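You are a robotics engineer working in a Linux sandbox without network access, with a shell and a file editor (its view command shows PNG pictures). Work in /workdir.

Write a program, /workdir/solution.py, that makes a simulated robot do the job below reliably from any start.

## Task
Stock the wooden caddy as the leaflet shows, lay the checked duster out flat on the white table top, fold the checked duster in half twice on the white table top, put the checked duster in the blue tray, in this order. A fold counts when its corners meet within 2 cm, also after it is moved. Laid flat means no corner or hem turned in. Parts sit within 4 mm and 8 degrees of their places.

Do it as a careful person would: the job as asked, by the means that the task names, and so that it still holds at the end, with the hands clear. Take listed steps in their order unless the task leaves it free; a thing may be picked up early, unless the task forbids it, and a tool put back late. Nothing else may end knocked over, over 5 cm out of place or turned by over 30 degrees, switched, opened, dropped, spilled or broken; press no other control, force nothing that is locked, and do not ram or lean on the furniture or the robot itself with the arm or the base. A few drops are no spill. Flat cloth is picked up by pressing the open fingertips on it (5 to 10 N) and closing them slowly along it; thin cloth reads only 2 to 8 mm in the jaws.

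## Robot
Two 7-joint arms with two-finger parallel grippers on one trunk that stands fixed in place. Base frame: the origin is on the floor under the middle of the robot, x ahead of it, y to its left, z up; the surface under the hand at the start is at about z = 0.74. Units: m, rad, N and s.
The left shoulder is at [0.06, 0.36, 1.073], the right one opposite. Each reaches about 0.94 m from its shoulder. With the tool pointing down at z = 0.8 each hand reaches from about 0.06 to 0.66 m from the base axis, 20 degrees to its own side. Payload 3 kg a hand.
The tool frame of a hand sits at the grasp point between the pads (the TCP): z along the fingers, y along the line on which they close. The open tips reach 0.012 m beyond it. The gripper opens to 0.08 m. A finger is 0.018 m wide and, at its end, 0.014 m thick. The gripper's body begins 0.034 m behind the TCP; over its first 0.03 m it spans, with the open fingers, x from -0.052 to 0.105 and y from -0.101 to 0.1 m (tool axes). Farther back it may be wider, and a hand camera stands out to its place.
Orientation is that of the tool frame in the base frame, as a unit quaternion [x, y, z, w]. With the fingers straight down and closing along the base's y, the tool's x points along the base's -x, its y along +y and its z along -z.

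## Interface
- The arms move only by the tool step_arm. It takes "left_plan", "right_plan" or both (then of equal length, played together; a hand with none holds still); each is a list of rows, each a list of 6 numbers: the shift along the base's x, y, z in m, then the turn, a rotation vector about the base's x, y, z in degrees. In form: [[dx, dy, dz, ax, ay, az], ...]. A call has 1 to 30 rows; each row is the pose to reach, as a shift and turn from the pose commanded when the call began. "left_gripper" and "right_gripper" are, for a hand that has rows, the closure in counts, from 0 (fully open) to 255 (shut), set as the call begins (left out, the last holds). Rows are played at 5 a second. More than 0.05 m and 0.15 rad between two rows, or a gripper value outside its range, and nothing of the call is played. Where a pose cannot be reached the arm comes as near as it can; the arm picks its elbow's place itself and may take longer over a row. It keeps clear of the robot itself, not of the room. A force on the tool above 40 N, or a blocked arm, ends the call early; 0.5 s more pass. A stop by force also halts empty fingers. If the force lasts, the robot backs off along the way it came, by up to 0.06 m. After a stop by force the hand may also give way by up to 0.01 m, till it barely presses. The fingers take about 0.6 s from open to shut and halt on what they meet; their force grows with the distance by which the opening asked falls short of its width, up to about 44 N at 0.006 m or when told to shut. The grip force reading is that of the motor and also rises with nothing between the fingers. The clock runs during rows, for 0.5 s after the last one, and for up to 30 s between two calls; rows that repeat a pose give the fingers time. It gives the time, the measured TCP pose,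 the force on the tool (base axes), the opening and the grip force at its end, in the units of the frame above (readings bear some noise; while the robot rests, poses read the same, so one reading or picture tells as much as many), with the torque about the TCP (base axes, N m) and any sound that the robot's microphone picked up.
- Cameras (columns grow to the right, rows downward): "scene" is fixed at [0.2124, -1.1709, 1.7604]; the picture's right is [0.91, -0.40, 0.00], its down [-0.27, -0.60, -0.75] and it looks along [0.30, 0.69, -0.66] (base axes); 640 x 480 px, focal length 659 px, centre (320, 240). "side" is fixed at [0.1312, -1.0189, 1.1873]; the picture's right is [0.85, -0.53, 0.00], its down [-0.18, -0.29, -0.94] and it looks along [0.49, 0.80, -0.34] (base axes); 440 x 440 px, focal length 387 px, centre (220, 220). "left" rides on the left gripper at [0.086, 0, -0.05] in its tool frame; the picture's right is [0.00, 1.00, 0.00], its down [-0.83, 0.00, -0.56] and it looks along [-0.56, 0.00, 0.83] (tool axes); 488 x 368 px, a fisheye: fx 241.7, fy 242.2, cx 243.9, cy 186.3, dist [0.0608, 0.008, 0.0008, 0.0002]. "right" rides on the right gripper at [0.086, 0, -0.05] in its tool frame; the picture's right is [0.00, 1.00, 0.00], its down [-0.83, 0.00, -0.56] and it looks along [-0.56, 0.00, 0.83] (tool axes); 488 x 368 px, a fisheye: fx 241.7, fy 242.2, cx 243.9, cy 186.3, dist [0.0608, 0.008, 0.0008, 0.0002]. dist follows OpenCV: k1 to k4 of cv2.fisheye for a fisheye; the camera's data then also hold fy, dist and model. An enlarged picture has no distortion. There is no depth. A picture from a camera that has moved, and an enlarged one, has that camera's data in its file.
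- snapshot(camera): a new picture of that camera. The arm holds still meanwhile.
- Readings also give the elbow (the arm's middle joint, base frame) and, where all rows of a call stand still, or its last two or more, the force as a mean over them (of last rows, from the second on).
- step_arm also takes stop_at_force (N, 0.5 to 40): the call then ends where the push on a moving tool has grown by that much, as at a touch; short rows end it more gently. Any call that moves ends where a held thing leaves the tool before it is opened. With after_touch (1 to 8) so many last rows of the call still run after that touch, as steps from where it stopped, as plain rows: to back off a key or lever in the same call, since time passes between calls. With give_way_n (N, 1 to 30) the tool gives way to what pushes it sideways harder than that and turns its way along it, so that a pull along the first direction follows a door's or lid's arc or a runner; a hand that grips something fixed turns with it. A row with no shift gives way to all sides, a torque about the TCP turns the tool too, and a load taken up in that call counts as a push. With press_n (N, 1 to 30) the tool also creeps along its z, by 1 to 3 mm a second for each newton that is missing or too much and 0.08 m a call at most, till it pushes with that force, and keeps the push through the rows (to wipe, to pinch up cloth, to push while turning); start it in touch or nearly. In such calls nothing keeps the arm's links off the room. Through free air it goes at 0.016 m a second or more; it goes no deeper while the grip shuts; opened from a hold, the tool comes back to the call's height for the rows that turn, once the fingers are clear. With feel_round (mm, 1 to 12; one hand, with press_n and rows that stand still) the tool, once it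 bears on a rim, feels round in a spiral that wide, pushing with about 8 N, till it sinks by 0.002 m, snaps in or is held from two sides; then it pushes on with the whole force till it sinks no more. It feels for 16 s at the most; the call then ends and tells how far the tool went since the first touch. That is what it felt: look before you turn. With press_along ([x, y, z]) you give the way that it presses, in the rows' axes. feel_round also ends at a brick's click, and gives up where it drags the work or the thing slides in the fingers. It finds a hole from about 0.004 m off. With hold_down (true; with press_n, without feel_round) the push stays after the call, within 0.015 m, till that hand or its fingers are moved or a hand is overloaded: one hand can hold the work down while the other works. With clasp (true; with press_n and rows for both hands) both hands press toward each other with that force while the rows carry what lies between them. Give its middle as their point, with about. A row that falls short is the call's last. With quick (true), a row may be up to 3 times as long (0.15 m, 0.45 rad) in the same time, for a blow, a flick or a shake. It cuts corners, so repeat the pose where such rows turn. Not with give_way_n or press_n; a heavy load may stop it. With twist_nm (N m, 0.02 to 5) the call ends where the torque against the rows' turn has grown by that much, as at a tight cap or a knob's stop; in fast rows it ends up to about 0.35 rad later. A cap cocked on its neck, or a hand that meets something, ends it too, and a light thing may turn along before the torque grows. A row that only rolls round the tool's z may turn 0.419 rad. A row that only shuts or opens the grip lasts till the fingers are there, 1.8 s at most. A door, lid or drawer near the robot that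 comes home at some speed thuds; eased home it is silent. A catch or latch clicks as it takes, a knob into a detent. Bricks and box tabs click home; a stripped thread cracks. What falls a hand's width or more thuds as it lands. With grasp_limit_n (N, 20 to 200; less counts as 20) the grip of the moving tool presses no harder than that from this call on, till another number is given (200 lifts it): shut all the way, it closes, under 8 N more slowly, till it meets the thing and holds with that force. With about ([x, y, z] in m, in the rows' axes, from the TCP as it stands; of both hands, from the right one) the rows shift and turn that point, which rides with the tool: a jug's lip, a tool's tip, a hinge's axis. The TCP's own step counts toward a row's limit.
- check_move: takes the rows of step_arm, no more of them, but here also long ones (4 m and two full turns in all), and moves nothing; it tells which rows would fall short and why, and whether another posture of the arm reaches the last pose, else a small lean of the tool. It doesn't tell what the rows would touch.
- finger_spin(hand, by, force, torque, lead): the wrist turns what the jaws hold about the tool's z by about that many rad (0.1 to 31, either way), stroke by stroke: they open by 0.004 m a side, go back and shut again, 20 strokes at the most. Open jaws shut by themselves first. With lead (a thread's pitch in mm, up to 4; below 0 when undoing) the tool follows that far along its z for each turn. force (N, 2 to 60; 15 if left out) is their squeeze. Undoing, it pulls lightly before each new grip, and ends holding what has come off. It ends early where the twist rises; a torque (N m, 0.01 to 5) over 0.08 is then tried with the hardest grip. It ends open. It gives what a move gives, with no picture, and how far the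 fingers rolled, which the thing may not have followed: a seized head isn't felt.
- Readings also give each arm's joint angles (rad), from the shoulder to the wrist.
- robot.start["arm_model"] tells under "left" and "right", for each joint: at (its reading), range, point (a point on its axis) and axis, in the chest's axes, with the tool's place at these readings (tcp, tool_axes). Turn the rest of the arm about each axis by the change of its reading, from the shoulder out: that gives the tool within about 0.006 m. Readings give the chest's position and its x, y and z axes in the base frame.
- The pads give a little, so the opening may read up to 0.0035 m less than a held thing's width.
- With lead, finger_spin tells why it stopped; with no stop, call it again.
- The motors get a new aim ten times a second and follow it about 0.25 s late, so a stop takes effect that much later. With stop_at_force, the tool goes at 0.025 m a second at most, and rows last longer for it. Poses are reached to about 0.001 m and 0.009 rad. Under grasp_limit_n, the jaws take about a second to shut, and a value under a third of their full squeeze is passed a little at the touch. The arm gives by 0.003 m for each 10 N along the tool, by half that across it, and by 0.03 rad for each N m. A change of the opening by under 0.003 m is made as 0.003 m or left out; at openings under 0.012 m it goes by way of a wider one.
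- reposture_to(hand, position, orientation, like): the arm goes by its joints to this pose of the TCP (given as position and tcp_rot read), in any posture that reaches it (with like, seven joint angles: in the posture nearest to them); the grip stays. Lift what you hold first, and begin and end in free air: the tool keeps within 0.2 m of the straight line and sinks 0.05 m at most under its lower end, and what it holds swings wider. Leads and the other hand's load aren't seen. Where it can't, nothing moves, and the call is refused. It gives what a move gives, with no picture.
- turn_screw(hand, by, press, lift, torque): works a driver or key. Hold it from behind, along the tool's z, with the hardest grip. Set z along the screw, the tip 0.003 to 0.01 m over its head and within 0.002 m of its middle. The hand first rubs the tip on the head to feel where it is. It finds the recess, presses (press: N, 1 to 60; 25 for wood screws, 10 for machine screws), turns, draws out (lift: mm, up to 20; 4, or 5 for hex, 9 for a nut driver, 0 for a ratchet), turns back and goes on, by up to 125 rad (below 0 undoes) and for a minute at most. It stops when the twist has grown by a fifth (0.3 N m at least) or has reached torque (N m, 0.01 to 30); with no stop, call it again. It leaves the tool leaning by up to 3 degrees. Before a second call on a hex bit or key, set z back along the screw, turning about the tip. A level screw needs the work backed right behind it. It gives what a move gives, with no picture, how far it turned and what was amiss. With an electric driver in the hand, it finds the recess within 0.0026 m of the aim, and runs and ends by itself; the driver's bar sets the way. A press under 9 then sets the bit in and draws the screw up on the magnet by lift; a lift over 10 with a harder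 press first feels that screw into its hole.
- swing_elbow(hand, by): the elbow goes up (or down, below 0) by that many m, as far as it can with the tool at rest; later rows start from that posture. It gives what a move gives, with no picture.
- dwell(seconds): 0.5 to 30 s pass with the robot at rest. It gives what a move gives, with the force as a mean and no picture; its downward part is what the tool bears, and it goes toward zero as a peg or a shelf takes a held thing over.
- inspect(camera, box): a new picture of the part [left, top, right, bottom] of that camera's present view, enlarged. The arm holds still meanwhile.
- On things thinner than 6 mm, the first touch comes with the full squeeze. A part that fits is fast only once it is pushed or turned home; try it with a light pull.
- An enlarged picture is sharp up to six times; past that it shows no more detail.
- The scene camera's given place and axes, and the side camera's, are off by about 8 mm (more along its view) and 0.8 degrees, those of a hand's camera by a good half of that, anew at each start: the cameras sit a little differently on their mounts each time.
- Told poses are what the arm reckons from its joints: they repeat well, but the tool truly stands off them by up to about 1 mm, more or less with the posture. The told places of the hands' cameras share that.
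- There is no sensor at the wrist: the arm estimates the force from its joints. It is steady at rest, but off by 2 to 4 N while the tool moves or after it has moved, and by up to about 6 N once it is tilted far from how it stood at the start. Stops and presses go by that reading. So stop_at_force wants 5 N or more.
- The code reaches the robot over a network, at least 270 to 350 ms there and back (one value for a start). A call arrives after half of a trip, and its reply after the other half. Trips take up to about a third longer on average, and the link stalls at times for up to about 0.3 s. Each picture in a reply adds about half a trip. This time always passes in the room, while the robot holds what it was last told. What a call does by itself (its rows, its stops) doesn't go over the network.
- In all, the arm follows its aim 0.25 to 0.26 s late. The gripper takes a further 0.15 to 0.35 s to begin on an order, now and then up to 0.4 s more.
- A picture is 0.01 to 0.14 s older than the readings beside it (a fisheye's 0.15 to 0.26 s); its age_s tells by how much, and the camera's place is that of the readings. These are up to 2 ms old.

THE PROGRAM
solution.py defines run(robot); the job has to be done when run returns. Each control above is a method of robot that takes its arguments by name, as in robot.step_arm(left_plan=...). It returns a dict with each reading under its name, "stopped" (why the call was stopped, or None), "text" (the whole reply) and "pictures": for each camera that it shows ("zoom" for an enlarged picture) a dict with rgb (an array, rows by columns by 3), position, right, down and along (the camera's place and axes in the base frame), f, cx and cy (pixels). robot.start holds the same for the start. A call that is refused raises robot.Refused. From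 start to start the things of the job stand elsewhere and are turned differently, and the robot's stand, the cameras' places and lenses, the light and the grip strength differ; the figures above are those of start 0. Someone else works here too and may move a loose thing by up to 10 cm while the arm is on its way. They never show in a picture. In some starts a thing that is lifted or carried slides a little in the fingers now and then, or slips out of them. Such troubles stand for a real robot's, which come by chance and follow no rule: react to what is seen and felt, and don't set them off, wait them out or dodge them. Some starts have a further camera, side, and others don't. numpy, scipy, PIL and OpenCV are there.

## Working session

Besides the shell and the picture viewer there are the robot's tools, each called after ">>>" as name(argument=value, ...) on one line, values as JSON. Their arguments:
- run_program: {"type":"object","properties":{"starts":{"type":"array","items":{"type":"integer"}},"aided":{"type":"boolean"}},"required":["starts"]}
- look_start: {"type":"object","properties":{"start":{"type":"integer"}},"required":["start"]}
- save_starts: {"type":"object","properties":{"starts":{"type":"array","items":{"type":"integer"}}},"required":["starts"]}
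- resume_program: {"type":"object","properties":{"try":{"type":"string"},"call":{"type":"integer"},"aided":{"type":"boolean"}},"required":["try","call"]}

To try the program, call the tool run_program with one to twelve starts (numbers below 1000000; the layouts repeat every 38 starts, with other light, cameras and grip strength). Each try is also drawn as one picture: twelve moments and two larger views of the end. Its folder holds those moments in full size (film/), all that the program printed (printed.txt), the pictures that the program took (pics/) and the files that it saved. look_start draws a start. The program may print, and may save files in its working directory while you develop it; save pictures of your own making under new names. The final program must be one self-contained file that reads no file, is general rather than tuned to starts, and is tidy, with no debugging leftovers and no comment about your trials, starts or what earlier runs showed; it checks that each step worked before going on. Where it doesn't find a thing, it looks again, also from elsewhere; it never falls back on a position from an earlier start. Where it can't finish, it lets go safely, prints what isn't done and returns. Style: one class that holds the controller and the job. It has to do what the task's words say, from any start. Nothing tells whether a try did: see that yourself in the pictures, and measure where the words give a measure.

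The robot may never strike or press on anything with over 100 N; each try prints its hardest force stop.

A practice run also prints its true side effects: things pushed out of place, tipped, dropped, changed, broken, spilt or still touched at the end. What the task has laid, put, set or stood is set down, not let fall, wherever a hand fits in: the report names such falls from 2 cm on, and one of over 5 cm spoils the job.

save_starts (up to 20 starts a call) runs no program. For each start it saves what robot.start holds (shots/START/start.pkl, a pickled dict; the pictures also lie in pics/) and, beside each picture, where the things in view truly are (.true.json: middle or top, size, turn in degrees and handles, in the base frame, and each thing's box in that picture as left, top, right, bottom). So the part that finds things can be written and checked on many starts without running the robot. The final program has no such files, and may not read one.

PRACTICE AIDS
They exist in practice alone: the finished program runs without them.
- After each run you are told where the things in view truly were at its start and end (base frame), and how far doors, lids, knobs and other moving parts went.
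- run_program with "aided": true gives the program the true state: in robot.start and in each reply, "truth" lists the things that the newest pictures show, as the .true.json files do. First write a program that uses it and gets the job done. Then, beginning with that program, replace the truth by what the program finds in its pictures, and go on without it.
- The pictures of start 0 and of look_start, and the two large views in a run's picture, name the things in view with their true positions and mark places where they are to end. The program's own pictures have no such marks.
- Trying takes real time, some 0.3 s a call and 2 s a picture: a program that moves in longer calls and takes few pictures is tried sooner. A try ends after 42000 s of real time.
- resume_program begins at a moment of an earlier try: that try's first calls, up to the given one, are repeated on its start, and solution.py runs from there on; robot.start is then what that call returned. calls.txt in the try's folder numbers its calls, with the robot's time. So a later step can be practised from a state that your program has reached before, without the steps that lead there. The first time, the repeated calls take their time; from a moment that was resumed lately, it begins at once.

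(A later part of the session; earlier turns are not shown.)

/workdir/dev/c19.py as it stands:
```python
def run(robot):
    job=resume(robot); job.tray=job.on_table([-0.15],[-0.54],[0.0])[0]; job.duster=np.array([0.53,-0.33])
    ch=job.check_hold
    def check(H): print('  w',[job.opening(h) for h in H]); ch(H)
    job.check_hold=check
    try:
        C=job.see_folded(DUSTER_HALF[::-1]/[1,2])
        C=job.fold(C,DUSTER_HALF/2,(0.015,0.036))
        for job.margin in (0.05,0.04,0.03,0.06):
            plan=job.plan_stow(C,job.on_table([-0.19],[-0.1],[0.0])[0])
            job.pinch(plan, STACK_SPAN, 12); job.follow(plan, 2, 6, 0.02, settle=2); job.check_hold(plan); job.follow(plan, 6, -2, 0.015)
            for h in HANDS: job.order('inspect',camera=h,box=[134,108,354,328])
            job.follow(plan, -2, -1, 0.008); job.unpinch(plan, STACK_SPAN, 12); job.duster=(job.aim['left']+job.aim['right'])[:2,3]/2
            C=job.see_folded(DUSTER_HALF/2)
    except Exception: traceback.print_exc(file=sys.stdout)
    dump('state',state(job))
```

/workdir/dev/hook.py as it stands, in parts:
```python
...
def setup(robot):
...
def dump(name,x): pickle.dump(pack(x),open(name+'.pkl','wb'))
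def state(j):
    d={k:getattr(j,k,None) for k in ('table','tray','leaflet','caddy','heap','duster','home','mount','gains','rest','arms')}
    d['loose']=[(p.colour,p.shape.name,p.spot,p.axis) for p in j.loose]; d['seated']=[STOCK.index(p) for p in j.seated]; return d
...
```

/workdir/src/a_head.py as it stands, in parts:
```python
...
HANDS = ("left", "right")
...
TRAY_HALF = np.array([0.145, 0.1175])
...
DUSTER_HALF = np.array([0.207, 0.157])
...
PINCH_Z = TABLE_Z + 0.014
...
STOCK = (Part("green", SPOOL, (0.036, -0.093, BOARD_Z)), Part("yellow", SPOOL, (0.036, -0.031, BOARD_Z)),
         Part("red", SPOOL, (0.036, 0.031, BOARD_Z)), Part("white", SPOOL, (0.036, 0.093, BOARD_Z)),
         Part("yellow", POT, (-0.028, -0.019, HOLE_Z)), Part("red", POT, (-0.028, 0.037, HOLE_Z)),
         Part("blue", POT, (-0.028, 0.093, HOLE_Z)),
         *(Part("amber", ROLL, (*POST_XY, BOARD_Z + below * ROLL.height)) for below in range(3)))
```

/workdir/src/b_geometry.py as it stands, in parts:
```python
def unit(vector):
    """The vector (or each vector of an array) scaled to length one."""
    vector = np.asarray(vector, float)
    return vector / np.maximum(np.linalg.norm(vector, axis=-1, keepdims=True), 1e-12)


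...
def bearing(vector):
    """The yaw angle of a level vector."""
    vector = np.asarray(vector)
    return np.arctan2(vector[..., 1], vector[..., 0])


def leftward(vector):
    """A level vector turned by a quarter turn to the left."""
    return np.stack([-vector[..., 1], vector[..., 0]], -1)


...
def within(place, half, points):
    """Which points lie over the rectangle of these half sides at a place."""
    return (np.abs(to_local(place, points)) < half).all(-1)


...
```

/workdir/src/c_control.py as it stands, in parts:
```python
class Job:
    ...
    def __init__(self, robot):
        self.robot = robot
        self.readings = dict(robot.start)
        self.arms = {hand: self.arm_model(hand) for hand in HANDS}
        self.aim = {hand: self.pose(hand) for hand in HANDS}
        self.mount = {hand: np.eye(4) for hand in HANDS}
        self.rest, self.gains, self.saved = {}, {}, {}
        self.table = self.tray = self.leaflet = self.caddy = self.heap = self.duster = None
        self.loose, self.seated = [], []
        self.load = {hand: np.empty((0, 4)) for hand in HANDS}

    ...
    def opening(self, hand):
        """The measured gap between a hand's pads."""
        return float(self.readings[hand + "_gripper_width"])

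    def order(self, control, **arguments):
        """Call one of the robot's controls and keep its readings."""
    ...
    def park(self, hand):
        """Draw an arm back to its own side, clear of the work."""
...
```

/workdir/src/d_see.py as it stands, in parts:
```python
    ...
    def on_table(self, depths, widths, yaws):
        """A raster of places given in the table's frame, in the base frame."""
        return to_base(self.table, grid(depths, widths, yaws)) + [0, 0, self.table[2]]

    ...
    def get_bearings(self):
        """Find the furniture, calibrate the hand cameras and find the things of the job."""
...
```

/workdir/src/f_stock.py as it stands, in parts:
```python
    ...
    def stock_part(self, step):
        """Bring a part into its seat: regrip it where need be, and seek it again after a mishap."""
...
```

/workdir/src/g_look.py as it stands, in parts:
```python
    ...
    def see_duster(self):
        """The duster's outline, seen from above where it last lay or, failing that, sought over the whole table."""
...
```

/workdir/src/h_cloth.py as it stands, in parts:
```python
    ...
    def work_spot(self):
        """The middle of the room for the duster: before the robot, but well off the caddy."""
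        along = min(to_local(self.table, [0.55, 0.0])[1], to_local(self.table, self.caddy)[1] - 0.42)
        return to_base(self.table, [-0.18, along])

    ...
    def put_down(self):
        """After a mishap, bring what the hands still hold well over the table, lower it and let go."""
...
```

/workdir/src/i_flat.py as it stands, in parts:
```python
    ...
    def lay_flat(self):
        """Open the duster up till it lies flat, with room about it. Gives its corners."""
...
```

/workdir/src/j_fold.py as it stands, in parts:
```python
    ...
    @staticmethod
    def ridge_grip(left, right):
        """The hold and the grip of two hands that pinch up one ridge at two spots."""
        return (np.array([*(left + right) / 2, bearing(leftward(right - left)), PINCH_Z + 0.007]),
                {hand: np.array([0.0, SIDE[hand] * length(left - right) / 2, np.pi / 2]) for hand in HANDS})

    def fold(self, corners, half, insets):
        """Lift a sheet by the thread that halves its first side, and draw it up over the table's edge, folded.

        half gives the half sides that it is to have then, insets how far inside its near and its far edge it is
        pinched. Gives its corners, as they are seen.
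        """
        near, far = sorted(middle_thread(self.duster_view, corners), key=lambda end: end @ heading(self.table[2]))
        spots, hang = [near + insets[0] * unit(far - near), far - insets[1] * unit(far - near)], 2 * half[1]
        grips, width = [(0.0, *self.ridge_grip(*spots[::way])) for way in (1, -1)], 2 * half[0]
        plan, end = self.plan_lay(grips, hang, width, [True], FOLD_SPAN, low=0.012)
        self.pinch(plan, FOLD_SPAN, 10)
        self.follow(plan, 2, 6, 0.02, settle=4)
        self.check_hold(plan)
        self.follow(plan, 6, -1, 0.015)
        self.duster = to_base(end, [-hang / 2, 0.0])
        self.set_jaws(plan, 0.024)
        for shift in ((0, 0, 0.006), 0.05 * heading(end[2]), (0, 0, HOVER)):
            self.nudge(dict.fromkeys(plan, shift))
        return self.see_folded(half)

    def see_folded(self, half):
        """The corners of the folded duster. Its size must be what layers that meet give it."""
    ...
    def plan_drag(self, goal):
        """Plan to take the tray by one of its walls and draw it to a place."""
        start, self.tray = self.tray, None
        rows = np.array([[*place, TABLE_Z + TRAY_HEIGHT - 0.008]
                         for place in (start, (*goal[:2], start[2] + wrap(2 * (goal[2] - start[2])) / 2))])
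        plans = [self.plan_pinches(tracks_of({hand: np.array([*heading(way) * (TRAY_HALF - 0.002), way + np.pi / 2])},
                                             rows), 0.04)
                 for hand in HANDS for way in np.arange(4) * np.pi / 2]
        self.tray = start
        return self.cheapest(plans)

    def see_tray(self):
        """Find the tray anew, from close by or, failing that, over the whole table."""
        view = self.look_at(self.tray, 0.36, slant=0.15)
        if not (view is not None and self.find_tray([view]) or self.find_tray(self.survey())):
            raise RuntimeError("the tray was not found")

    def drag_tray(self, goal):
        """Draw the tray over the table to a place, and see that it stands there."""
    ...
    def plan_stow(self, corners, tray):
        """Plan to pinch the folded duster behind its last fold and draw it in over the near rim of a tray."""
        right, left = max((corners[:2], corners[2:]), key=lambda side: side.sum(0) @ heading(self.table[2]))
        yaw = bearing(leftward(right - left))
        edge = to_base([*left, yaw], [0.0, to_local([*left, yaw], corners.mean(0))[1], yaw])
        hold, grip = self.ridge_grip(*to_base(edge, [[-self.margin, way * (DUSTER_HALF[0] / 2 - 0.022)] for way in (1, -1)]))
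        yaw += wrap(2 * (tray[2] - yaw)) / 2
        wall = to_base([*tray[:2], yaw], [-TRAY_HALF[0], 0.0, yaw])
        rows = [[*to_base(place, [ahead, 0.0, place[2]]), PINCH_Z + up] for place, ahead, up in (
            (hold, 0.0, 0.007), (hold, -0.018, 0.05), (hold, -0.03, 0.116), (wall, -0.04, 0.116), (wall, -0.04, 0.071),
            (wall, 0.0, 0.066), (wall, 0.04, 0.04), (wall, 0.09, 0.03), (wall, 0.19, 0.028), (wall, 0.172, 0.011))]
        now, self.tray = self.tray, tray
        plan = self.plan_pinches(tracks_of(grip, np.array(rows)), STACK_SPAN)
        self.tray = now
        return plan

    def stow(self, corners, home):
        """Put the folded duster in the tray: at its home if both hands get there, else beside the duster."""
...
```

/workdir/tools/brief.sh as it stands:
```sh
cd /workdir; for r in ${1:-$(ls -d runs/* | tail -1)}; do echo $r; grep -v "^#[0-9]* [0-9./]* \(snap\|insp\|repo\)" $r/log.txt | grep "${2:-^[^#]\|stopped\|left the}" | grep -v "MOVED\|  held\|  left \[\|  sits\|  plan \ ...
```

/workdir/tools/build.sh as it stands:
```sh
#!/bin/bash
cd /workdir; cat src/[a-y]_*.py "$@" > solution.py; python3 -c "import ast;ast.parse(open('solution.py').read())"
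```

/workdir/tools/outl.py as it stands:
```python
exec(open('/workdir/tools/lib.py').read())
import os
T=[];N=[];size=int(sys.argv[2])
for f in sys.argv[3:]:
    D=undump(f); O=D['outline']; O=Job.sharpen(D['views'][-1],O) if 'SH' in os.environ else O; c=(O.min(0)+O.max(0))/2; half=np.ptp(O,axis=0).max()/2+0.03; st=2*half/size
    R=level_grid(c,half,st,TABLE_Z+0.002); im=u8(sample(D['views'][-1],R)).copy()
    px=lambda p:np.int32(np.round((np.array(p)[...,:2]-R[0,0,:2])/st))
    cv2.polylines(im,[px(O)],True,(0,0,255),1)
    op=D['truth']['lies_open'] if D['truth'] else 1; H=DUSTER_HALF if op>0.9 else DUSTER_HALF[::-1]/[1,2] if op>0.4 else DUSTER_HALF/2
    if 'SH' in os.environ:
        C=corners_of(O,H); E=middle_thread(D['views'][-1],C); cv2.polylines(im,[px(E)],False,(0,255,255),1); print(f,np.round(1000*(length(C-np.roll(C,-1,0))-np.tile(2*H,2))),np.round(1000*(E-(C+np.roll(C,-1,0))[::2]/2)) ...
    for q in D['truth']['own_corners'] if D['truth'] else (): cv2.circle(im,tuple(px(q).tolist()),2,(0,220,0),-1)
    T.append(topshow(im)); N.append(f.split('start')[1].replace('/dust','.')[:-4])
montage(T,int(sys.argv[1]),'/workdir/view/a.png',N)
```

```bash
cd /workdir && cat dev/f1.py && python3 - <<'E'
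import re
p='src/j_fold.py'; s=open(p).read()
s=s.replace("[[-self.margin, way","[[-0.05, way")
s=s.replace('''    def ridge_grip(left, right):
        """The hold and the grip of two hands that pinch up one ridge at two spots."""
        return (np.array([*(left + right) / 2, bearing(leftward(right - left)), PINCH_Z + 0.007]),''','''    def ridge_grip(left, right, lead=0.0):
        """The hold and the grip of two hands that pinch up one ridge, lead ahead of two spots."""
        ahead = unit(leftward(right - left))
        return (np.array([*(left + right) / 2 + lead * ahead, bearing(ahead), PINCH_Z + 0.007]),''')
s=s.replace("def fold(self, corners, half, insets):","def fold(self, corners, half, insets, lead):")
s=s.replace("self.ridge_grip(*spots[::way]))","self.ridge_grip(*spots[::way], lead))")
s=s.replace('''                 for hand in HANDS for way in np.arange(4) * np.pi / 2]
        self.tray = start''','''                 for hand in HANDS for way in np.arange(0, 4, 1 + within(start, TRAY_HALF, self.duster)) * np.pi / 2]
        self.tray = start''')
open(p,'w').write(s)
p='src/c_control.py'; s=open(p).read()
s=s.replace("self.heap = self.duster = None","self.heap = self.duster = self.duster_view = None")
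open(p,'w').write(s)
open('src/k_run.py','w').write('''
    # ------------------------------------------------------------ the job

    def stock_caddy(self):
        """Seat all the parts, in the leaflet's order."""
        self.get_bearings()
        for step in STOCK:
            try:
                self.stock_part(step)
            except RuntimeError as trouble:
                raise RuntimeError(f"the {step.colour} {step.shape.name}: {trouble}") from trouble

    def tidy_duster(self):
        """Make room, lay the duster flat, fold it twice and stow it. After a mishap it is laid flat anew."""
        self.duster, self.heap = self.work_spot() if self.heap is None else self.heap[:2], None
        self.see_tray()
        self.home = self.tray
        self.drag_tray(self.on_table([-0.15], [-0.54], [0.0])[0])
        for _ in range(4):
            try:
                corners = self.lay_flat()
                print("STAGE flat")
                corners = self.fold(corners, DUSTER_HALF[::-1] / [1, 2], (0.02, 0.02), 0.0)
                print("STAGE fold1")
                corners = self.fold(corners, DUSTER_HALF / 2, (0.015, 0.036), 0.006)
                print("STAGE fold2")
                self.stow(corners, self.home)
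                print("STAGE stowed")
                break
            except RuntimeError as trouble:
                print(f"Trouble with the duster: {trouble}")
                self.put_down()
                self.see_duster()
                return
        self.drag_tray(self.home)
        self.see_folded(DUSTER_HALF / 2)
        for hand in HANDS:
            self.park(hand)
''')
open('dev/f2.py','w').write('''def run(robot):
    job=setup(robot)
    ch=job.check_hold
    def check(H): print('  w',[job.opening(h) for h in H]); ch(H)
    job.check_hold=check
    try:
        job.stock_caddy(); print('STAGE stocked',job.ncall); dump('stocked',state(job))
        job.tidy_duster()
    except Exception: traceback.print_exc(file=sys.stdout)
    dump('state',state(job))
''')
E
tools/build.sh dev/hook.py dev/f2.py
```

```text
def cloth(job,n=5):
    if job.heap is not None:
        job.duster,job.heap=job.heap[:2],None
        job.see_tray(); job.home=job.tray
        job.drag_tray(job.on_table([-0.15],[-0.54],[0.0])[0])
    handled=[]
    for k in range(n):
        print('===== round',k)
        O,V=job.see_duster()
        d=job.truth['checked duster']
        if d['lies_open']>0.965: break
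        try: handled=job.open_up(O,handled)
        except RuntimeError as e:
            print('TROUBLE',e); job.put_down(); handled=[]
    else: job.see_duster()
```

>>> run_program(starts=[1,2,4,5,7,8,9,13], aided=true)

```text
start 1: the program ran to its end; ended at 569 s after 311 calls; force stops 0; side effects: none; picture: runs/056_start1/film.png
truly, at the start (base frame, m): wooden caddy middle [0.748, 0.236, 0.78], turned 76.0 degrees; white sleeving spool middle [0.554, 0.506, 0.762], turned 127.0 degrees; red sleeving spool middle [0.744, 0.442, 0.762], turned -60.0 degrees; yellow sleeving spool middle [0.618, 0.288, 0.762], turned -131.0 degrees; green sleeving spool middle [0.652, 0.484, 0.762], turned 44.0 degrees; blue terminal pot middle [0.59, 0.214, 0.764], turned 10.0 degrees; red terminal pot middle [0.598, 0.036, 0.764], turned -86.0 degrees; yellow terminal pot middle [0.877, 0.49, 0.764], turned 155.0 degrees; amber tape roll middle [0.519, 0.108, 0.749], turned -40.0 degrees; amber tape roll middle [0.583, 0.406, 0.749], turned 106.0 degrees; amber tape roll middle [0.875, 0.399, 0.749], turned 94.0 degrees; checked duster middle [0.687, -0.141, 0.766], its own corners [[0.574, -0.076, 0.741], [0.688, -0.132, 0.741], [0.79, -0.191, 0.741], [0.66, -0.113, 0.805]], 17% lying open; white table top top [0.73, -0.124, 0.74], turned -100.0 degrees; tray top [0.639, -0.534, 0.744], turned -87.0 degrees
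truly, at the end (base frame, m): wooden caddy middle [0.749, 0.235, 0.78], turned 77.0 degrees; white sleeving spool middle [0.692, 0.152, 0.78], turned 98.0 degrees; red sleeving spool middle [0.706, 0.212, 0.78], turned -68.0 degrees; yellow sleeving spool middle [0.72, 0.273, 0.78], turned -109.0 degrees; green sleeving spool middle [0.734, 0.334, 0.78], turned 4.0 degrees; blue terminal pot middle [0.755, 0.137, 0.77], turned 122.0 degrees; red terminal pot middle [0.768, 0.193, 0.77], turned -136.0 degrees; yellow terminal pot middle [0.78, 0.248, 0.77], turned -174.0 degrees; amber tape roll middle [0.798, 0.313, 0.767], turned -10.0 degrees; amber tape roll middle [0.799, 0.314, 0.786], turned 86.0 degrees; amber tape roll middle [0.799, 0.314, 0.805], turned 84.0 degrees; checked duster middle [0.55, -0.261, 0.753], its own corners [[0.476, -0.072, 0.741], [0.602, -0.098, 0.743], [0.571, -0.405, 0.741], [0.634, -0.298, 0.749]], 34% lying open; white table top top [0.73, -0.124, 0.74], turned -100.0 degrees; tray top [0.489, -0.631, 0.744], turned -100.0 degrees
solution.py:341: RuntimeWarning: Mean of empty slice.
  way = np.linalg.svd(points - points.mean(0), full_matrices=False)[2][0]
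  ret = um.true_divide(

start 2: the program ran to its end; ended at 242 s after 127 calls; force stops 0; side effects: none; picture: runs/056_start2/film.png
truly, at the start (base frame, m): wooden caddy middle [0.654, 0.505, 0.78], turned -78.0 degrees; white sleeving spool middle [0.438, 0.516, 0.762], turned -82.0 degrees; red sleeving spool middle [0.506, 0.689, 0.762], turned -5.0 degrees; yellow sleeving spool middle [0.484, 0.337, 0.762], turned 147.0 degrees; green sleeving spool middle [0.64, 0.674, 0.762], turned -92.0 degrees; blue terminal pot middle [0.64, 0.25, 0.764], turned -131.0 degrees; red terminal pot middle [0.447, 0.443, 0.764], turned -82.0 degrees; yellow terminal pot middle [0.745, 0.616, 0.764], turned -55.0 degrees; amber tape roll middle [0.373, 0.582, 0.749], turned -9.0 degrees; amber tape roll middle [0.5, 0.611, 0.749], turned 97.0 degrees; amber tape roll middle [0.526, 0.471, 0.749], turned 26.0 degrees; checked duster middle [0.682, 0.139, 0.765], its own corners [[0.568, 0.217, 0.741], [0.648, 0.15, 0.741], [0.817, 0.047, 0.743], [0.631, 0.051, 0.741]], 21% lying open; white table top top [0.785, 0.116, 0.74], turned -78.0 degrees; tray top [0.754, -0.284, 0.744], turned -69.0 degrees
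truly, at the end (base frame, m): wooden caddy middle [0.657, 0.503, 0.78], turned -81.0 degrees; white sleeving spool middle [0.676, 0.6, 0.78], turned -84.0 degrees; red sleeving spool middle [0.686, 0.54, 0.78], turned -137.0 degrees; yellow sleeving spool middle [0.696, 0.479, 0.78], turned 175.0 degrees; green sleeving spool middle [0.707, 0.419, 0.78], turned -114.0 degrees; blue terminal pot middle [0.64, 0.25, 0.764], turned -131.0 degrees; red terminal pot middle [0.623, 0.534, 0.77], turned -165.0 degrees; yellow terminal pot middle [0.633, 0.48, 0.77], turned -7.0 degrees; amber tape roll middle [0.373, 0.582, 0.749], turned -9.0 degrees; amber tape roll middle [0.5, 0.611, 0.749], turned 97.0 degrees; amber tape roll middle [0.526, 0.471, 0.749], turned 26.0 degrees; checked duster middle [0.682, 0.139, 0.765], its own corners [[0.568, 0.217, 0.741], [0.648, 0.15, 0.741], [0.817, 0.047, 0.743], [0.631, 0.051, 0.741]], 21% lying open; white table top top [0.785, 0.116, 0.74], turned -78.0 degrees; tray top [0.754, -0.284, 0.744], turned -69.0 degrees; caddy leaflet middle [0.925, 0.516, 0.873], turned -77.0 degrees

start 4: the program ran to its end; ended at 375 s after 213 calls; force stops 0; side effects: none; picture: runs/056_start4/film.png
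truly, at the start (base frame, m): wooden caddy middle [0.71, 0.28, 0.78], turned -77.0 degrees; white sleeving spool middle [0.646, 0.46, 0.762], turned -78.0 degrees; red sleeving spool middle [0.581, 0.238, 0.762], turned 105.0 degrees; yellow sleeving spool middle [0.466, 0.167, 0.762], turned -119.0 degrees; green sleeving spool middle [0.636, 0.05, 0.762], turned 36.0 degrees; blue terminal pot middle [0.454, 0.331, 0.764], turned -94.0 degrees; red terminal pot middle [0.431, 0.261, 0.764], turned -105.0 degrees; yellow terminal pot middle [0.672, 0.54, 0.764], turned 45.0 degrees; amber tape roll middle [0.461, 0.46, 0.749], turned 32.0 degrees; amber tape roll middle [0.54, 0.341, 0.749], turned -106.0 degrees; amber tape roll middle [0.499, 0.553, 0.749], turned 45.0 degrees; checked duster middle [0.678, -0.125, 0.765], its own corners [[0.548, -0.074, 0.741], [0.634, -0.126, 0.741], [0.799, -0.21, 0.741], [0.631, -0.151, 0.779]], 19% lying open; white table top top [0.77, -0.078, 0.74], turned -88.0 degrees; tray top [0.744, -0.513, 0.744], turned -90.0 degrees
truly, at the end (base frame, m): wooden caddy middle [0.711, 0.28, 0.78], turned -77.0 degrees; white sleeving spool middle [0.726, 0.38, 0.78], turned -89.0 degrees; red sleeving spool middle [0.739, 0.318, 0.78], turned 115.0 degrees; yellow sleeving spool middle [0.753, 0.258, 0.78], turned -139.0 degrees; green sleeving spool middle [0.767, 0.198, 0.78], turned 67.0 degrees; blue terminal pot middle [0.664, 0.364, 0.77], turned -94.0 degrees; red terminal pot middle [0.676, 0.309, 0.77], turned -125.0 degrees; yellow terminal pot middle [0.689, 0.255, 0.77], turned -55.0 degrees; amber tape roll middle [0.7, 0.188, 0.786], turned 2.0 degrees; amber tape roll middle [0.7, 0.188, 0.767], turned -116.0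 degrees; amber tape roll middle [0.7, 0.187, 0.805], turned 5.0 degrees; checked duster middle [0.678, -0.125, 0.765], its own corners [[0.548, -0.074, 0.741], [0.634, -0.126, 0.741], [0.799, -0.21, 0.741], [0.631, -0.151, 0.779]], 19% lying open; white table top top [0.77, -0.078, 0.74], turned -88.0 degrees; tray top [0.638, -0.622, 0.744], turned -88.0 degrees
solution.py:341: RuntimeWarning: Mean of empty slice.
  way = np.linalg.svd(points - points.mean(0), full_matrices=False)[2][0]
  ret = um.true_divide(

start 5: the program ran to its end; ended at 380 s after 207 calls; force stops 0; side effects: none; picture: runs/056_start5/film.png
truly, at the start (base frame, m): wooden caddy middle [0.595, 0.379, 0.78], turned -82.0 degrees; white sleeving spool middle [0.334, 0.58, 0.762], turned -145.0 degrees; red sleeving spool middle [0.449, 0.473, 0.762], turned 17.0 degrees; yellow sleeving spool middle [0.45, 0.156, 0.762], turned 157.0 degrees; green sleeving spool middle [0.614, 0.159, 0.762], turned -115.0 degrees; blue terminal pot middle [0.708, 0.396, 0.764], turned 133.0 degrees; red terminal pot middle [0.387, 0.356, 0.764], turned -95.0 degrees; yellow terminal pot middle [0.577, 0.635, 0.764], turned -25.0 degrees; amber tape roll middle [0.343, 0.494, 0.749], turned 33.0 degrees; amber tape roll middle [0.439, 0.281, 0.749], turned -18.0 degrees; amber tape roll middle [0.466, 0.561, 0.749], turned -126.0 degrees; checked duster middle [0.554, -0.072, 0.763], its own corners [[0.478, 0.021, 0.748], [0.55, -0.04, 0.741], [0.649, -0.096, 0.741], [0.51, -0.114, 0.748]], 18% lying open; white table top top [0.704, -0.002, 0.74], turned -83.0 degrees; tray top [0.678, -0.403, 0.744], turned -59.0 degrees
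truly, at the end (base frame, m): wooden caddy middle [0.597, 0.379, 0.78], turned -82.0 degrees; white sleeving spool middle [0.619, 0.476, 0.78], turned 175.0 degrees; red sleeving spool middle [0.627, 0.415, 0.78], turned 8.0 degrees; yellow sleeving spool middle [0.636, 0.352, 0.78], turned 127.0 degrees; green sleeving spool middle [0.644, 0.292, 0.78], turned -115.0 degrees; blue terminal pot middle [0.557, 0.467, 0.77], turned 124.0 degrees; red terminal pot middle [0.564, 0.411, 0.77], turned -85.0 degrees; yellow terminal pot middle [0.572, 0.356, 0.77], turned -155.0 degrees; amber tape roll middle [0.578, 0.287, 0.786], turned 23.0 degrees; amber tape roll middle [0.578, 0.288, 0.767], turned -18.0 degrees; amber tape roll middle [0.578, 0.287, 0.805], turned -146.0 degrees; checked duster middle [0.49, 0.061, 0.756], its own corners [[0.436, 0.239, 0.757], [0.416, 0.166, 0.743], [0.558, -0.094, 0.741], [0.422, -0.102, 0.743]], 36% lying open; white table top top [0.704, -0.002, 0.74], turned -83.0 degrees; tray top [0.617, -0.554, 0.744], turned -83.0 degrees
solution.py:341: RuntimeWarning: Mean of empty slice.
  way = np.linalg.svd(points - points.mean(0), full_matrices=False)[2][0]
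  ret = um.true_divide(

start 7: the program ran to its end; ended at 421 s after 227 calls; force stops 0; side effects: none; picture: runs/056_start7/film.png
truly, at the start (base frame, m): wooden caddy middle [0.658, 0.233, 0.78], turned -88.0 degrees; white sleeving spool middle [0.446, 0.36, 0.762], turned -26.0 degrees; red sleeving spool middle [0.519, 0.507, 0.762], turned -55.0 degrees; yellow sleeving spool middle [0.618, 0.416, 0.762], turned -67.0 degrees; green sleeving spool middle [0.533, 0.19, 0.762], turned -51.0 degrees; blue terminal pot middle [0.461, -0.034, 0.764], turned -15.0 degrees; red terminal pot middle [0.422, 0.135, 0.764], turned 44.0 degrees; yellow terminal pot middle [0.766, 0.27, 0.764], turned 89.0 degrees; amber tape roll middle [0.43, 0.451, 0.749], turned -128.0 degrees; amber tape roll middle [0.43, 0.243, 0.749], turned -121.0 degrees; amber tape roll middle [0.622, 0.499, 0.749], turned 105.0 degrees; checked duster middle [0.657, -0.17, 0.767], its own corners [[0.571, -0.063, 0.747], [0.622, -0.144, 0.741], [0.764, -0.259, 0.741], [0.597, -0.243, 0.741]], 19% lying open; white table top top [0.709, -0.137, 0.74], turned -92.0 degrees; tray top [0.552, -0.502, 0.744], turned -106.0 degrees
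truly, at the end (base frame, m): wooden caddy middle [0.658, 0.233, 0.78], turned -88.0 degrees; white sleeving spool middle [0.691, 0.327, 0.78], turned -25.0 degrees; red sleeving spool middle [0.693, 0.265, 0.78], turned 166.0 degrees; yellow sleeving spool middle [0.695, 0.203, 0.78], turned -147.0 degrees; green sleeving spool middle [0.697, 0.141, 0.78], turned -61.0 degrees; blue terminal pot middle [0.628, 0.325, 0.77], turned 33.0 degrees; red terminal pot middle [0.629, 0.268, 0.77], turned -16.0 degrees; yellow terminal pot middle [0.632, 0.213, 0.77], turned 149.0 degrees; amber tape roll middle [0.63, 0.142, 0.786], turned -158.0 degrees; amber tape roll middle [0.631, 0.143, 0.767], turned -121.0 degrees; amber tape roll middle [0.629, 0.142, 0.805], turned 65.0 degrees; checked duster middle [0.522, -0.1, 0.752], its own corners [[0.508, 0.091, 0.756], [0.469, -0.05, 0.741], [0.594, -0.284, 0.744], [0.551, -0.237, 0.765]], 29% lying open; white table top top [0.709, -0.137, 0.74], turned -92.0 degrees; tray top [0.542, -0.673, 0.744], turned -92.0 degrees
solution.py:341: RuntimeWarning: Mean of empty slice.
  way = np.linalg.svd(points - points.mean(0), full_matrices=False)[2][0]
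  ret = um.true_divide(

start 8: the program ran to its end; ended at 420 s after 230 calls; force stops 0; side effects: none; picture: runs/056_start8/film.png
truly, at the start (base frame, m): wooden caddy middle [0.833, 0.377, 0.78], turned -88.0 degrees; white sleeving spool middle [0.665, 0.324, 0.762], turned 6.0 degrees; red sleeving spool middle [0.596, 0.502, 0.762], turned 113.0 degrees; yellow sleeving spool middle [0.744, 0.133, 0.762], turned -32.0 degrees; green sleeving spool middle [0.582, 0.264, 0.762], turned -50.0 degrees; blue terminal pot middle [0.689, 0.522, 0.764], turned 171.0 degrees; red terminal pot middle [0.553, 0.357, 0.764], turned -72.0 degrees; yellow terminal pot middle [0.795, 0.557, 0.764], turned -36.0 degrees; amber tape roll middle [0.605, 0.587, 0.749], turned -20.0 degrees; amber tape roll middle [0.71, 0.441, 0.749], turned -99.0 degrees; amber tape roll middle [0.703, 0.595, 0.749], turned 70.0 degrees; checked duster middle [0.68, -0.085, 0.766], its own corners [[0.563, -0.041, 0.744], [0.648, -0.094, 0.741], [0.797, -0.149, 0.741], [0.618, -0.128, 0.755]], 18% lying open; white table top top [0.829, -0.048, 0.74], turned -93.0 degrees; tray top [0.767, -0.503, 0.744], turned -75.0 degrees
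truly, at the end (base frame, m): wooden caddy middle [0.838, 0.374, 0.78], turned -92.0 degrees; white sleeving spool middle [0.877, 0.464, 0.78], turned 32.0 degrees; red sleeving spool middle [0.874, 0.402, 0.78], turned 129.0 degrees; yellow sleeving spool middle [0.872, 0.342, 0.78], turned 54.0 degrees; green sleeving spool middle [0.87, 0.28, 0.78], turned -15.0 degrees; blue terminal pot middle [0.813, 0.467, 0.77], turned 161.0 degrees; red terminal pot middle [0.811, 0.411, 0.77], turned 146.0 degrees; yellow terminal pot middle [0.809, 0.356, 0.77], turned -87.0 degrees; amber tape roll middle [0.804, 0.287, 0.786], turned -50.0 degrees; amber tape roll middle [0.803, 0.286, 0.767], turned -109.0 degrees; amber tape roll middle [0.803, 0.286, 0.805], turned 31.0 degrees; checked duster middle [0.68, -0.085, 0.766], its own corners [[0.563, -0.041, 0.744], [0.648, -0.094, 0.741], [0.797, -0.149, 0.741], [0.618, -0.128, 0.755]], 18% lying open; white table top top [0.829, -0.048, 0.74], turned -93.0 degrees; tray top [0.656, -0.581, 0.744], turned -92.0 degrees
solution.py:341: RuntimeWarning: Mean of empty slice.
  way = np.linalg.svd(points - points.mean(0), full_matrices=False)[2][0]
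  ret = um.true_divide(

start 9: the program ran to its end; ended at 771 s after 360 calls; force stops 0; side effects: none; picture: runs/056_start9/film.png
truly, at the start (base frame, m): wooden caddy middle [0.754, 0.421, 0.78], turned -100.0 degrees; white sleeving spool middle [0.493, 0.24, 0.762], turned 59.0 degrees; red sleeving spool middle [0.796, 0.601, 0.762], turned -95.0 degrees; yellow sleeving spool middle [0.563, 0.366, 0.762], turned -11.0 degrees; green sleeving spool middle [0.821, 0.662, 0.762], turned 83.0 degrees; blue terminal pot middle [0.582, 0.149, 0.764], turned -54.0 degrees; red terminal pot middle [0.607, 0.231, 0.764], turned -29.0 degrees; yellow terminal pot middle [0.646, 0.518, 0.764], turned -71.0 degrees; amber tape roll middle [0.547, 0.494, 0.749], turned 128.0 degrees; amber tape roll middle [0.699, 0.629, 0.749], turned 83.0 degrees; amber tape roll middle [0.559, 0.646, 0.749], turned 144.0 degrees; checked duster middle [0.671, -0.024, 0.767], its own corners [[0.57, 0.008, 0.741], [0.669, -0.025, 0.741], [0.791, -0.048, 0.741], [0.625, -0.053, 0.761]], 16% lying open; white table top top [0.734, 0.011, 0.74], turned -100.0 degrees; tray top [0.637, -0.398, 0.744], turned -128.0 degrees
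truly, at the end (base frame, m): wooden caddy middle [0.754, 0.422, 0.78], turned -100.0 degrees; white sleeving spool middle [0.805, 0.507, 0.78], turned 89.0 degrees; red sleeving spool middle [0.795, 0.446, 0.78], turned -105.0 degrees; yellow sleeving spool middle [0.785, 0.385, 0.78], turned -11.0 degrees; green sleeving spool middle [0.774, 0.325, 0.78], turned -127.0 degrees; blue terminal pot middle [0.742, 0.519, 0.77], turned -24.0 degrees; red terminal pot middle [0.732, 0.464, 0.77], turned 81.0 degrees; yellow terminal pot middle [0.723, 0.409, 0.77], turned -121.0 degrees; amber tape roll middle [0.708, 0.341, 0.767], turned -12.0 degrees; amber tape roll middle [0.709, 0.34, 0.805], turned 43.0 degrees; amber tape roll middle [0.708, 0.34, 0.786], turned 94.0 degrees; checked duster middle [0.474, 0.068, 0.742], its own corners [[0.384, 0.158, 0.671], [0.373, 0.168, 0.692], [0.406, -0.071, 0.745], [0.426, -0.074, 0.741]], 36% lying open; white table top top [0.734, 0.011, 0.74], turned -100.0 degrees; tray top [0.497, -0.498, 0.744], turned -100.0 degrees; blue tray middle [0.497, -0.498, 0.757], turned -100.0 degrees

start 13: the program ran to its end; ended at 420 s after 221 calls; force stops 0; side effects: none; picture: runs/056_start13/film.png
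truly, at the start (base frame, m): wooden caddy middle [0.644, 0.473, 0.78], turned -74.0 degrees; white sleeving spool middle [0.292, 0.634, 0.762], turned -161.0 degrees; red sleeving spool middle [0.39, 0.636, 0.762], turned 111.0 degrees; yellow sleeving spool middle [0.422, 0.396, 0.762], turned 154.0 degrees; green sleeving spool middle [0.52, 0.305, 0.762], turned 84.0 degrees; blue terminal pot middle [0.595, 0.221, 0.764], turned 136.0 degrees; red terminal pot middle [0.451, 0.275, 0.764], turned -29.0 degrees; yellow terminal pot middle [0.608, 0.688, 0.764], turned -33.0 degrees; amber tape roll middle [0.329, 0.561, 0.749], turned -108.0 degrees; amber tape roll middle [0.473, 0.497, 0.749], turned -100.0 degrees; amber tape roll middle [0.484, 0.652, 0.749], turned -109.0 degrees; checked duster middle [0.613, 0.029, 0.768], its own corners [[0.49, 0.073, 0.747], [0.59, 0.033, 0.741], [0.707, 0.033, 0.741], [0.603, 0.005, 0.802]], 15% lying open; white table top top [0.726, 0.092, 0.74], turned -77.0 degrees; tray top [0.788, -0.288, 0.744], turned -76.0 degrees
truly, at the end (base frame, m): wooden caddy middle [0.647, 0.471, 0.78], turned -79.0 degrees; white sleeving spool middle [0.664, 0.568, 0.78], turned 165.0 degrees; red sleeving spool middle [0.675, 0.508, 0.78], turned -3.0 degrees; yellow sleeving spool middle [0.688, 0.448, 0.78], turned -141.0 degrees; green sleeving spool middle [0.7, 0.388, 0.78], turned 90.0 degrees; blue terminal pot middle [0.601, 0.557, 0.77], turned 156.0 degrees; red terminal pot middle [0.613, 0.501, 0.77], turned -9.0 degrees; yellow terminal pot middle [0.624, 0.447, 0.77], turned -135.0 degrees; amber tape roll middle [0.634, 0.378, 0.786], turned -137.0 degrees; amber tape roll middle [0.634, 0.379, 0.767],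 turned -120.0 degrees; amber tape roll middle [0.634, 0.379, 0.805], turned -149.0 degrees; checked duster middle [0.613, 0.029, 0.768], its own corners [[0.49, 0.073, 0.747], [0.59, 0.033, 0.741], [0.707, 0.033, 0.741], [0.603, 0.005, 0.802]], 15% lying open; white table top top [0.726, 0.092, 0.74], turned -77.0 degrees; tray top [0.703, -0.47, 0.744], turned -77.0 degrees
solution.py:341: RuntimeWarning: Mean of empty slice.
  way = np.linalg.svd(points - points.mean(0), full_matrices=False)[2][0]
  ret = um.true_divide(
```

```bash
cd /workdir; tools/brief.sh "$(ls -d runs/056*)" "STAGE\|Trouble\|Error\|excess" 150
```

```text
runs/056_start1
Trouble with the blue pot: it does not sit in its place
Trouble with the blue pot: it does not sit in its place
STAGE stocked 282
IndexError: index 0 is out of bounds for axis 0 with size 0
runs/056_start13
Trouble with the blue pot: the fingers did not close on it
STAGE stocked 205
IndexError: index 0 is out of bounds for axis 0 with size 0
runs/056_start2
    raise RuntimeError("no hand can get at it")
RuntimeError: no hand can get at it
    job.stock_caddy(); print('STAGE stocked',job.ncall); dump('stocked',state(job))
    raise RuntimeError(f"the {step.colour} {step.shape.name}: {trouble}") from trouble
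RuntimeError: the blue pot: no hand can get at it
runs/056_start4
STAGE stocked 198
IndexError: index 0 is out of bounds for axis 0 with size 0
runs/056_start5
STAGE stocked 178
IndexError: index 0 is out of bounds for axis 0 with size 0
runs/056_start7
Trouble with the blue pot: stopped in row 5 (left hand): the held thing left the tool; the commanded pose is now the measured one
STAGE stocked 198
IndexError: index 0 is out of bounds for axis 0 with size 0
runs/056_start8
Trouble with the red pot: stopped in row 5 (left hand): the held thing left the tool; the commanded pose is now the measured one
STAGE stocked 215
IndexError: index 0 is out of bounds for axis 0 with size 0
runs/056_start9
Trouble with the green spool: it does not sit in its place
STAGE stocked 215
STAGE flat
  excess [ 9.9843 -3.9283  9.0807  2.0924]
STAGE fold1
  excess [-47.2746  60.4355  63.6432 115.5264]
Trouble with the duster: its corners do not meet
```

```bash
cd /workdir; for s in 1 9 13; do echo == $s; grep -B9 -A3 "^Trouble with the [a-z]* [sp]" runs/056_start$s/log.txt | grep -v "repo\|snap" | cut -c1-170; done; sed -n '/STAGE stocked/,$p' runs/056_start9/log.txt | grep -v "^#" | cut -c1-200
```

```text
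== 1
  held [-0.382  -0.0233] 0.6 [-0.6212  0.0603 -0.3928] [ 1.0281 -2.0208] 0.73
#133 226.9/197 step  l n6 p[0.7526, 0.1396, 0.8026] f[-1.3, -1.0, 0.0] w0.0346  
  MOVED blue terminal pot [0.754, 0.138, 0.785] [0.754, 0.139, 0.77] -80.0 -80.0 tilt 0
#134 228.5/200 step  l n4 p[0.7529, 0.1398, 0.7875] f[-0.8, -0.4, -0.1] w0.0346  stop_at_force 
  left [-0.0835  0.6194  0.4014] 0.0
#135 230.0/201 step  l n1 p[0.7529, 0.1399, 0.7876] f[-0.8, -0.6, 0.4] w0.0467  
#136 231.8/202 step  l n4 p[0.7527, 0.1395, 0.8804] f[0.3, -0.4, -1.1] w0.0467  
  sits [-2.3522  6.5134] 0.525 1.0
Trouble with the blue pot: it does not sit in its place
  TRUTH [([0.754, 0.139, 0.77], 0)]
#139 234.3/205 step  l n1 p[0.7528, 0.1396, 0.8801] f[0.3, -0.5, -1.3] w0.0798  
--
  held [-0.654  -0.3522] 0.46 [-0.4431 -0.3022 -0.9806] [ 1.4248 -2.5793] 0.7
#179 310.6/270 step  l n6 p[0.7536, 0.1379, 0.8028] f[-2.2, 0.3, 0.9] w0.035  
  MOVED blue terminal pot [0.755, 0.137, 0.786] [0.755, 0.137, 0.77] -159.0 -159.0 tilt 0
#180 312.2/273 step  l n4 p[0.7537, 0.1381, 0.787] f[-0.7, 2.5, 0.4] w0.035  stop_at_force 
  left [-0.3324 -0.4708  0.1039] 0.0
#181 313.7/276 step  l n1 p[0.7536, 0.1378, 0.7871] f[-0.2, 1.0, 1.0] w0.0467  
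#182 315.5/277 step  l n4 p[0.7534, 0.1378, 0.8798] f[0.5, -0.2, -0.6] w0.0467  
  sits [-0.8058  5.4496] 0.525 1.0
Trouble with the blue pot: it does not sit in its place
  TRUTH [([0.755, 0.137, 0.77], 0)]
#185 318.0/279 step  l n1 p[0.7534, 0.1377, 0.8801] f[-1.2, 0.2, 0.3] w0.0798  
== 9
  held [0.7173 0.424 ] 0.64 [0.6181 1.0097 1.8452] [3.3337 4.1104] 0.61
#51 95.1/97 step  l n4 p[0.7733, 0.3236, 0.847] f[0.9, 0.2, -0.7] w0.0424  
#52 98.3/100 step  l n12 p[0.773, 0.3235, 0.7912] f[1.0, 0.8, 3.7] w0.0424  stop_at_force 
  left [-0.1624  0.6465  0.3037] 0.0
#53 99.8/102 step  l n1 p[0.7729, 0.3234, 0.7901] f[1.5, 0.4, 1.1] w0.0552  
#54 101.2/102 step  l n3 p[0.7728, 0.3235, 0.8797] f[2.1, 1.0, -1.5] w0.0552  
  sits [0.4934 0.5266] 0.575 0.47841167
Trouble with the green spool: it does not sit in its place
  TRUTH [([0.774, 0.324, 0.78], 0)]
#57 103.6/104 step  l n1 p[0.7729, 0.3231, 0.8797] f[2.1, 1.0, -1.2] w0.08  
== 13
  plan left plan_seating 0.0
  MOVED blue terminal pot [0.595, 0.221, 0.764] [0.652, 0.241, 0.764] 136.0 136.0 tilt 0
#133 268.2/327 step  l n3 p[0.5951, 0.2223, 0.8112] f[-0.2, 0.6, 1.9] w0.0475  
#134 270.5/328 step  l n7 p[0.5949, 0.2225, 0.7807] f[0.1, 1.3, 1.7] w0.0475  stop_at_force 
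#135 272.1/329 step  l n1 p[0.5949, 0.2225, 0.7807] f[0.2, 1.3, 1.6] w0.0  
#136 273.8/330 step  l n1 p[0.5948, 0.2225, 0.7807] f[0.1, 1.4, 1.6] w0.0473  
#137 275.4/331 step  l n4 p[0.595, 0.2229, 0.8802] f[0.1, 1.7, 0.0] w0.0473  
Trouble with the blue pot: the fingers did not close on it
  TRUTH [([0.652, 0.241, 0.764], 0)]
#139 277.4/332 step  l n1 p[0.5955, 0.2223, 0.8802] f[-0.2, 1.7, 0.0] w0.08  
STAGE stocked 215
  MOVED blue tray [0.638, -0.396, 0.758] [0.497, -0.498, 0.758] -128.0 -100.0 tilt 0
  DUSTER 1 [[0.57, 0.008], [0.669, -0.025], [0.791, -0.048], [0.625, -0.053]] adj [104. 124. 167.  85.] 0.82 0.16
  lies [ 154.  196. -369. -193.  323.  323.]
  flat False [ 0.0704 -0.2149] 0.0
  tips [[0.76, -0.11, 1.0], [0.8, -0.04, 1.0], [0.71, 0.05, 0.86], [0.56, 0.02, 1.0], [0.61, -0.08, 0.29]]
  lay 0.79 right [0.58   0.1179 1.9262] False 0.0
  w [0.006]
  MOVED checked duster [0.626, 0.036, 0.798] [0.619, 0.053, 0.781] None None tilt None
  MOVED checked duster [0.619, 0.053, 0.781] [0.61, 0.055, 0.762] None None tilt None
  DUSTER 2 [[0.533, 0.164], [0.576, 0.03], [0.684, -0.081], [0.575, 0.017]] adj [141. 155. 147. 153.] 0.816 0.2
  lies [-180.  -34. -192. -110.   80.   80.]
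  flat False [0.1271 0.1624] 0.05438835522956687
  tips [[0.65, -0.08, 0.62], [0.72, -0.06, 1.0], [0.53, 0.15, 0.45], [0.51, 0.08, 0.92], [0.57, 0.0, 0.31]]
  lay 0.84 left [ 0.5659 -0.2043 -1.5645] False 0.0
  w [0.0028]
  DUSTER 3 [[0.585, 0.17], [0.539, 0.074], [0.547, -0.254], [0.542, -0.137]] adj [106. 328. 117. 310.] 0.793 0.31
  lies [   6.  199. -157.   -3.  215.  215.]
  flat False [0.233  0.0073] 0.08765097068960469
  tips [[0.66, 0.1, 0.27], [0.59, 0.17, 1.0], [0.54, 0.07, 0.34], [0.58, -0.27, 0.6]]
  pair [1, 3] True 2.17 2.16
  w [0.0024, 0.0036]
  w [0.0024, 0.0036]
  taut 0.411 0.25 -0.2
  lay 0.29 left right [ 0.6516 -0.016  -0.1682] True 0.4
  MOVED checked duster [0.613, -0.02, 0.764] [0.615, -0.02, 0.747] None None tilt None
  DUSTER 4 [[0.746, 0.219], [0.475, 0.106], [0.589, -0.273], [0.486, -0.088]] adj [294. 396. 212. 403.] 0.77 0.57
  lies [ 81. -65. -48.  20.  95.  95.]
  flat False [-0.2001  0.0631] 0.022094619038798145
  tips [[0.59, -0.29, 0.42], [0.74, 0.2, 0.7], [0.47, 0.11, 1.0], [0.49, -0.1, 0.73]]
  pair [2, 0] True 2.73 2.72
  w [0.0024, 0.0032]
  w [0.0024, 0.0032]
  taut 0.313 0.3 -1.4
  lay 2.05 left right [ 0.4546 -0.0231  2.9734] False 0.0
  MOVED checked duster [0.568, -0.033, 0.756] [0.568, -0.033, 0.744] None None tilt None
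  DUSTER 5 [[0.762, 0.136], [0.47, 0.156], [0.414, -0.206], [0.665, -0.267]] adj [293. 366. 258. 415.] 0.77 0.88
  lies [-21. -26.   7.   1.  21.  16.]
  flat False [ 0.039  -0.0201] 0.0
  MOVED checked duster [0.569, -0.036, 0.744] [0.707, -0.069, 0.742] None None tilt None
  slid [ 0.1432 -0.0368]
  DUSTER 6 [[0.904, 0.102], [0.6, 0.152], [0.515, -0.231], [0.808, -0.302]] adj [308. 392. 301. 415.] 0.75 0.96
  lies [-15.   2.   4.   3.  13.   6.]
  flat True [-0.001  -0.0164] 0.13926641601516263
  MOVED checked duster [0.707, -0.069, 0.742] [0.576, -0.038, 0.742] None None tilt None
  slid [-0.1356  0.0317]
  DUSTER 7 [[0.772, 0.131], [0.475, 0.187], [0.383, -0.205], [0.681, -0.269]] adj [302. 403. 305. 410.] 0.751 0.97
  lies [-7.  4. -0.  0. 10.  6.]
  flat True [-0.0008 -0.0126] 0.0
STAGE flat
  lay 0.81 left right [ 0.6092 -0.0088 -0.1682] True 0.2
  w [0.0028, 0.0036]
  w [0.0028, 0.0036]
  MOVED checked duster [0.478, 0.015, 0.745] [0.535, 0.005, 0.745] None None tilt None
  DUSTER 8 [[0.419, -0.141], [0.469, 0.166], [0.469, 0.178], [0.416, -0.129]] adj [311.  12. 312.  13.] 0.763 0.49
  excess [ 9.9843 -3.9283  9.0807  2.0924]
STAGE fold1
  lay 2.18 left right [ 0.5599 -0.0005 -0.1682] True 2.6
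  w [0.0112, 0.012]
  w [0.0112, 0.012]
  DUSTER 9 [[0.384, 0.158], [0.373, 0.168], [0.406, -0.071], [0.426, -0.074]] adj [ 26. 247.  21. 246.] 0.77 0.36
  excess [-47.2746  60.4355  63.6432 115.5264]
Trouble with the duster: its corners do not meet
  DUSTER 10 [[0.384, 0.158], [0.373, 0.168], [0.406, -0.071], [0.426, -0.074]] adj [ 26. 247.  21. 246.] 0.77 0.36
```

```bash
cd /workdir; sed -n '/STAGE fold1/,$p' runs/056_start9/log.txt | cut -c1-200 | head -30; python3 tools/outl.py 4 380 runs/056_start9/dust*.pkl
```

```text
STAGE fold1
  lay 2.18 left right [ 0.5599 -0.0005 -0.1682] True 2.6
#340 720.1/952 repo  l n0 p[0.3318, 0.5466, 1.0397] f[1.2, -0.7, 0.6] w0.0236 dq 0.01 
#341 723.5/954 repo  r n0 p[0.4522, 0.0162, 0.8409] f[-0.1, 0.0, -0.4] w0.0248 dq 0.01 
#342 726.3/955 repo  l n0 p[0.5942, 0.3396, 1.0103] f[2.8, 0.0, -0.7] w0.0236 dq 0.01 
#343 729.1/956 repo  l n0 p[0.6046, -0.013, 0.8415] f[2.0, 2.5, 0.6] w0.0236 dq 0.03 
#344 732.1/958 step  l n6 p[0.6044, -0.0132, 0.7608] f[2.3, 1.2, 0.7] w0.0704 r n6 p[0.4521, 0.0164, 0.7614] f[-0.7, -2.2, -1.7] w0.0696  
#345 734.6/964 step  l n5 p[0.6059, -0.0139, 0.7577] f[1.5, 0.9, 9.5] w0.0696 r n5 p[0.4529, 0.0174, 0.7562] f[0.4, -3.3, 9.5] w0.0696  press_n 
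#346 737.6/973 step  l n1 p[0.6065, -0.013, 0.7574] f[1.3, 0.5, 10.1] w0.0116 r n1 p[0.4532, 0.0177, 0.7562] f[0.7, 0.3, 9.4] w0.012  press_n 
#347 739.1/978 step  l n3 p[0.6046, -0.0127, 0.7626] f[1.7, 0.9, -0.5] w0.0112 r n3 p[0.4521, 0.016, 0.7609] f[0.2, -0.4, -1.0] w0.012  
  w [0.0112, 0.012]
#348 745.7/1000 step  l n29 p[0.3442, 0.1149, 0.9257] f[1.3, 0.4, 0.0] w0.0112 r n29 p[0.3184, -0.0377, 0.926] f[-0.7, -0.3, 0.0] w0.012  
  w [0.0112, 0.012]
#349 752.1/1020 step  l n28 p[0.573, 0.076, 0.7662] f[1.5, 2.6, -1.2] w0.0112 r n28 p[0.547, -0.0766, 0.7666] f[-1.7, -1.2, 0.5] w0.012  
#350 753.5/1023 step  l n1 p[0.5728, 0.0759, 0.7657] f[1.8, 2.6, -1.4] w0.024 r n1 p[0.5472, -0.0768, 0.7662] f[-1.2, -1.2, -0.3] w0.024  
#351 754.6/1025 step  l n1 p[0.5726, 0.076, 0.7717] f[2.2, 2.8, -0.4] w0.024 r n1 p[0.5467, -0.0767, 0.7719] f[-1.0, -1.0, -0.1] w0.024  
#352 756.6/1029 step  l n6 p[0.6217, 0.0671, 0.7714] f[-0.1, 1.8, -1.5] w0.024 r n6 p[0.5965, -0.0855, 0.7725] f[-1.1, -2.6, -0.7] w0.024  
#353 759.0/1030 step  l n8 p[0.6221, 0.0675, 0.8516] f[1.8, 0.6, -0.9] w0.024 r n8 p[0.5962, -0.0859, 0.8525] f[-0.6, -1.4, -1.6] w0.024  
#354 762.6/1032 repo  r n0 p[0.332, -0.5466, 1.0397] f[-0.5, -0.1, -0.9] w0.024 dq 0.02 
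#355 767.0/1034 repo  l n0 p[0.4801, 0.0132, 1.1274] f[2.8, 0.5, -1.0] w0.024 dq 0.05 
#356 767.0/1034 snap left  
#357 767.0/1035 insp left  
  DUSTER 9 [[0.384, 0.158], [0.373, 0.168], [0.406, -0.071], [0.426, -0.074]] adj [ 26. 247.  21. 246.] 0.77 0.36
  excess [-47.2746  60.4355  63.6432 115.5264]
Trouble with the duster: its corners do not meet
#358 769.5/1036 repo  l n0 p[0.476, 0.0542, 1.1276] f[3.0, 1.1, -0.4] w0.024 dq 0.03 
#359 769.5/1037 snap left  
#360 769.5/1038 insp left  
  DUSTER 10 [[0.384, 0.158], [0.373, 0.168], [0.406, -0.071], [0.426, -0.074]] adj [ 26. 247.  21. 246.] 0.77 0.36
```

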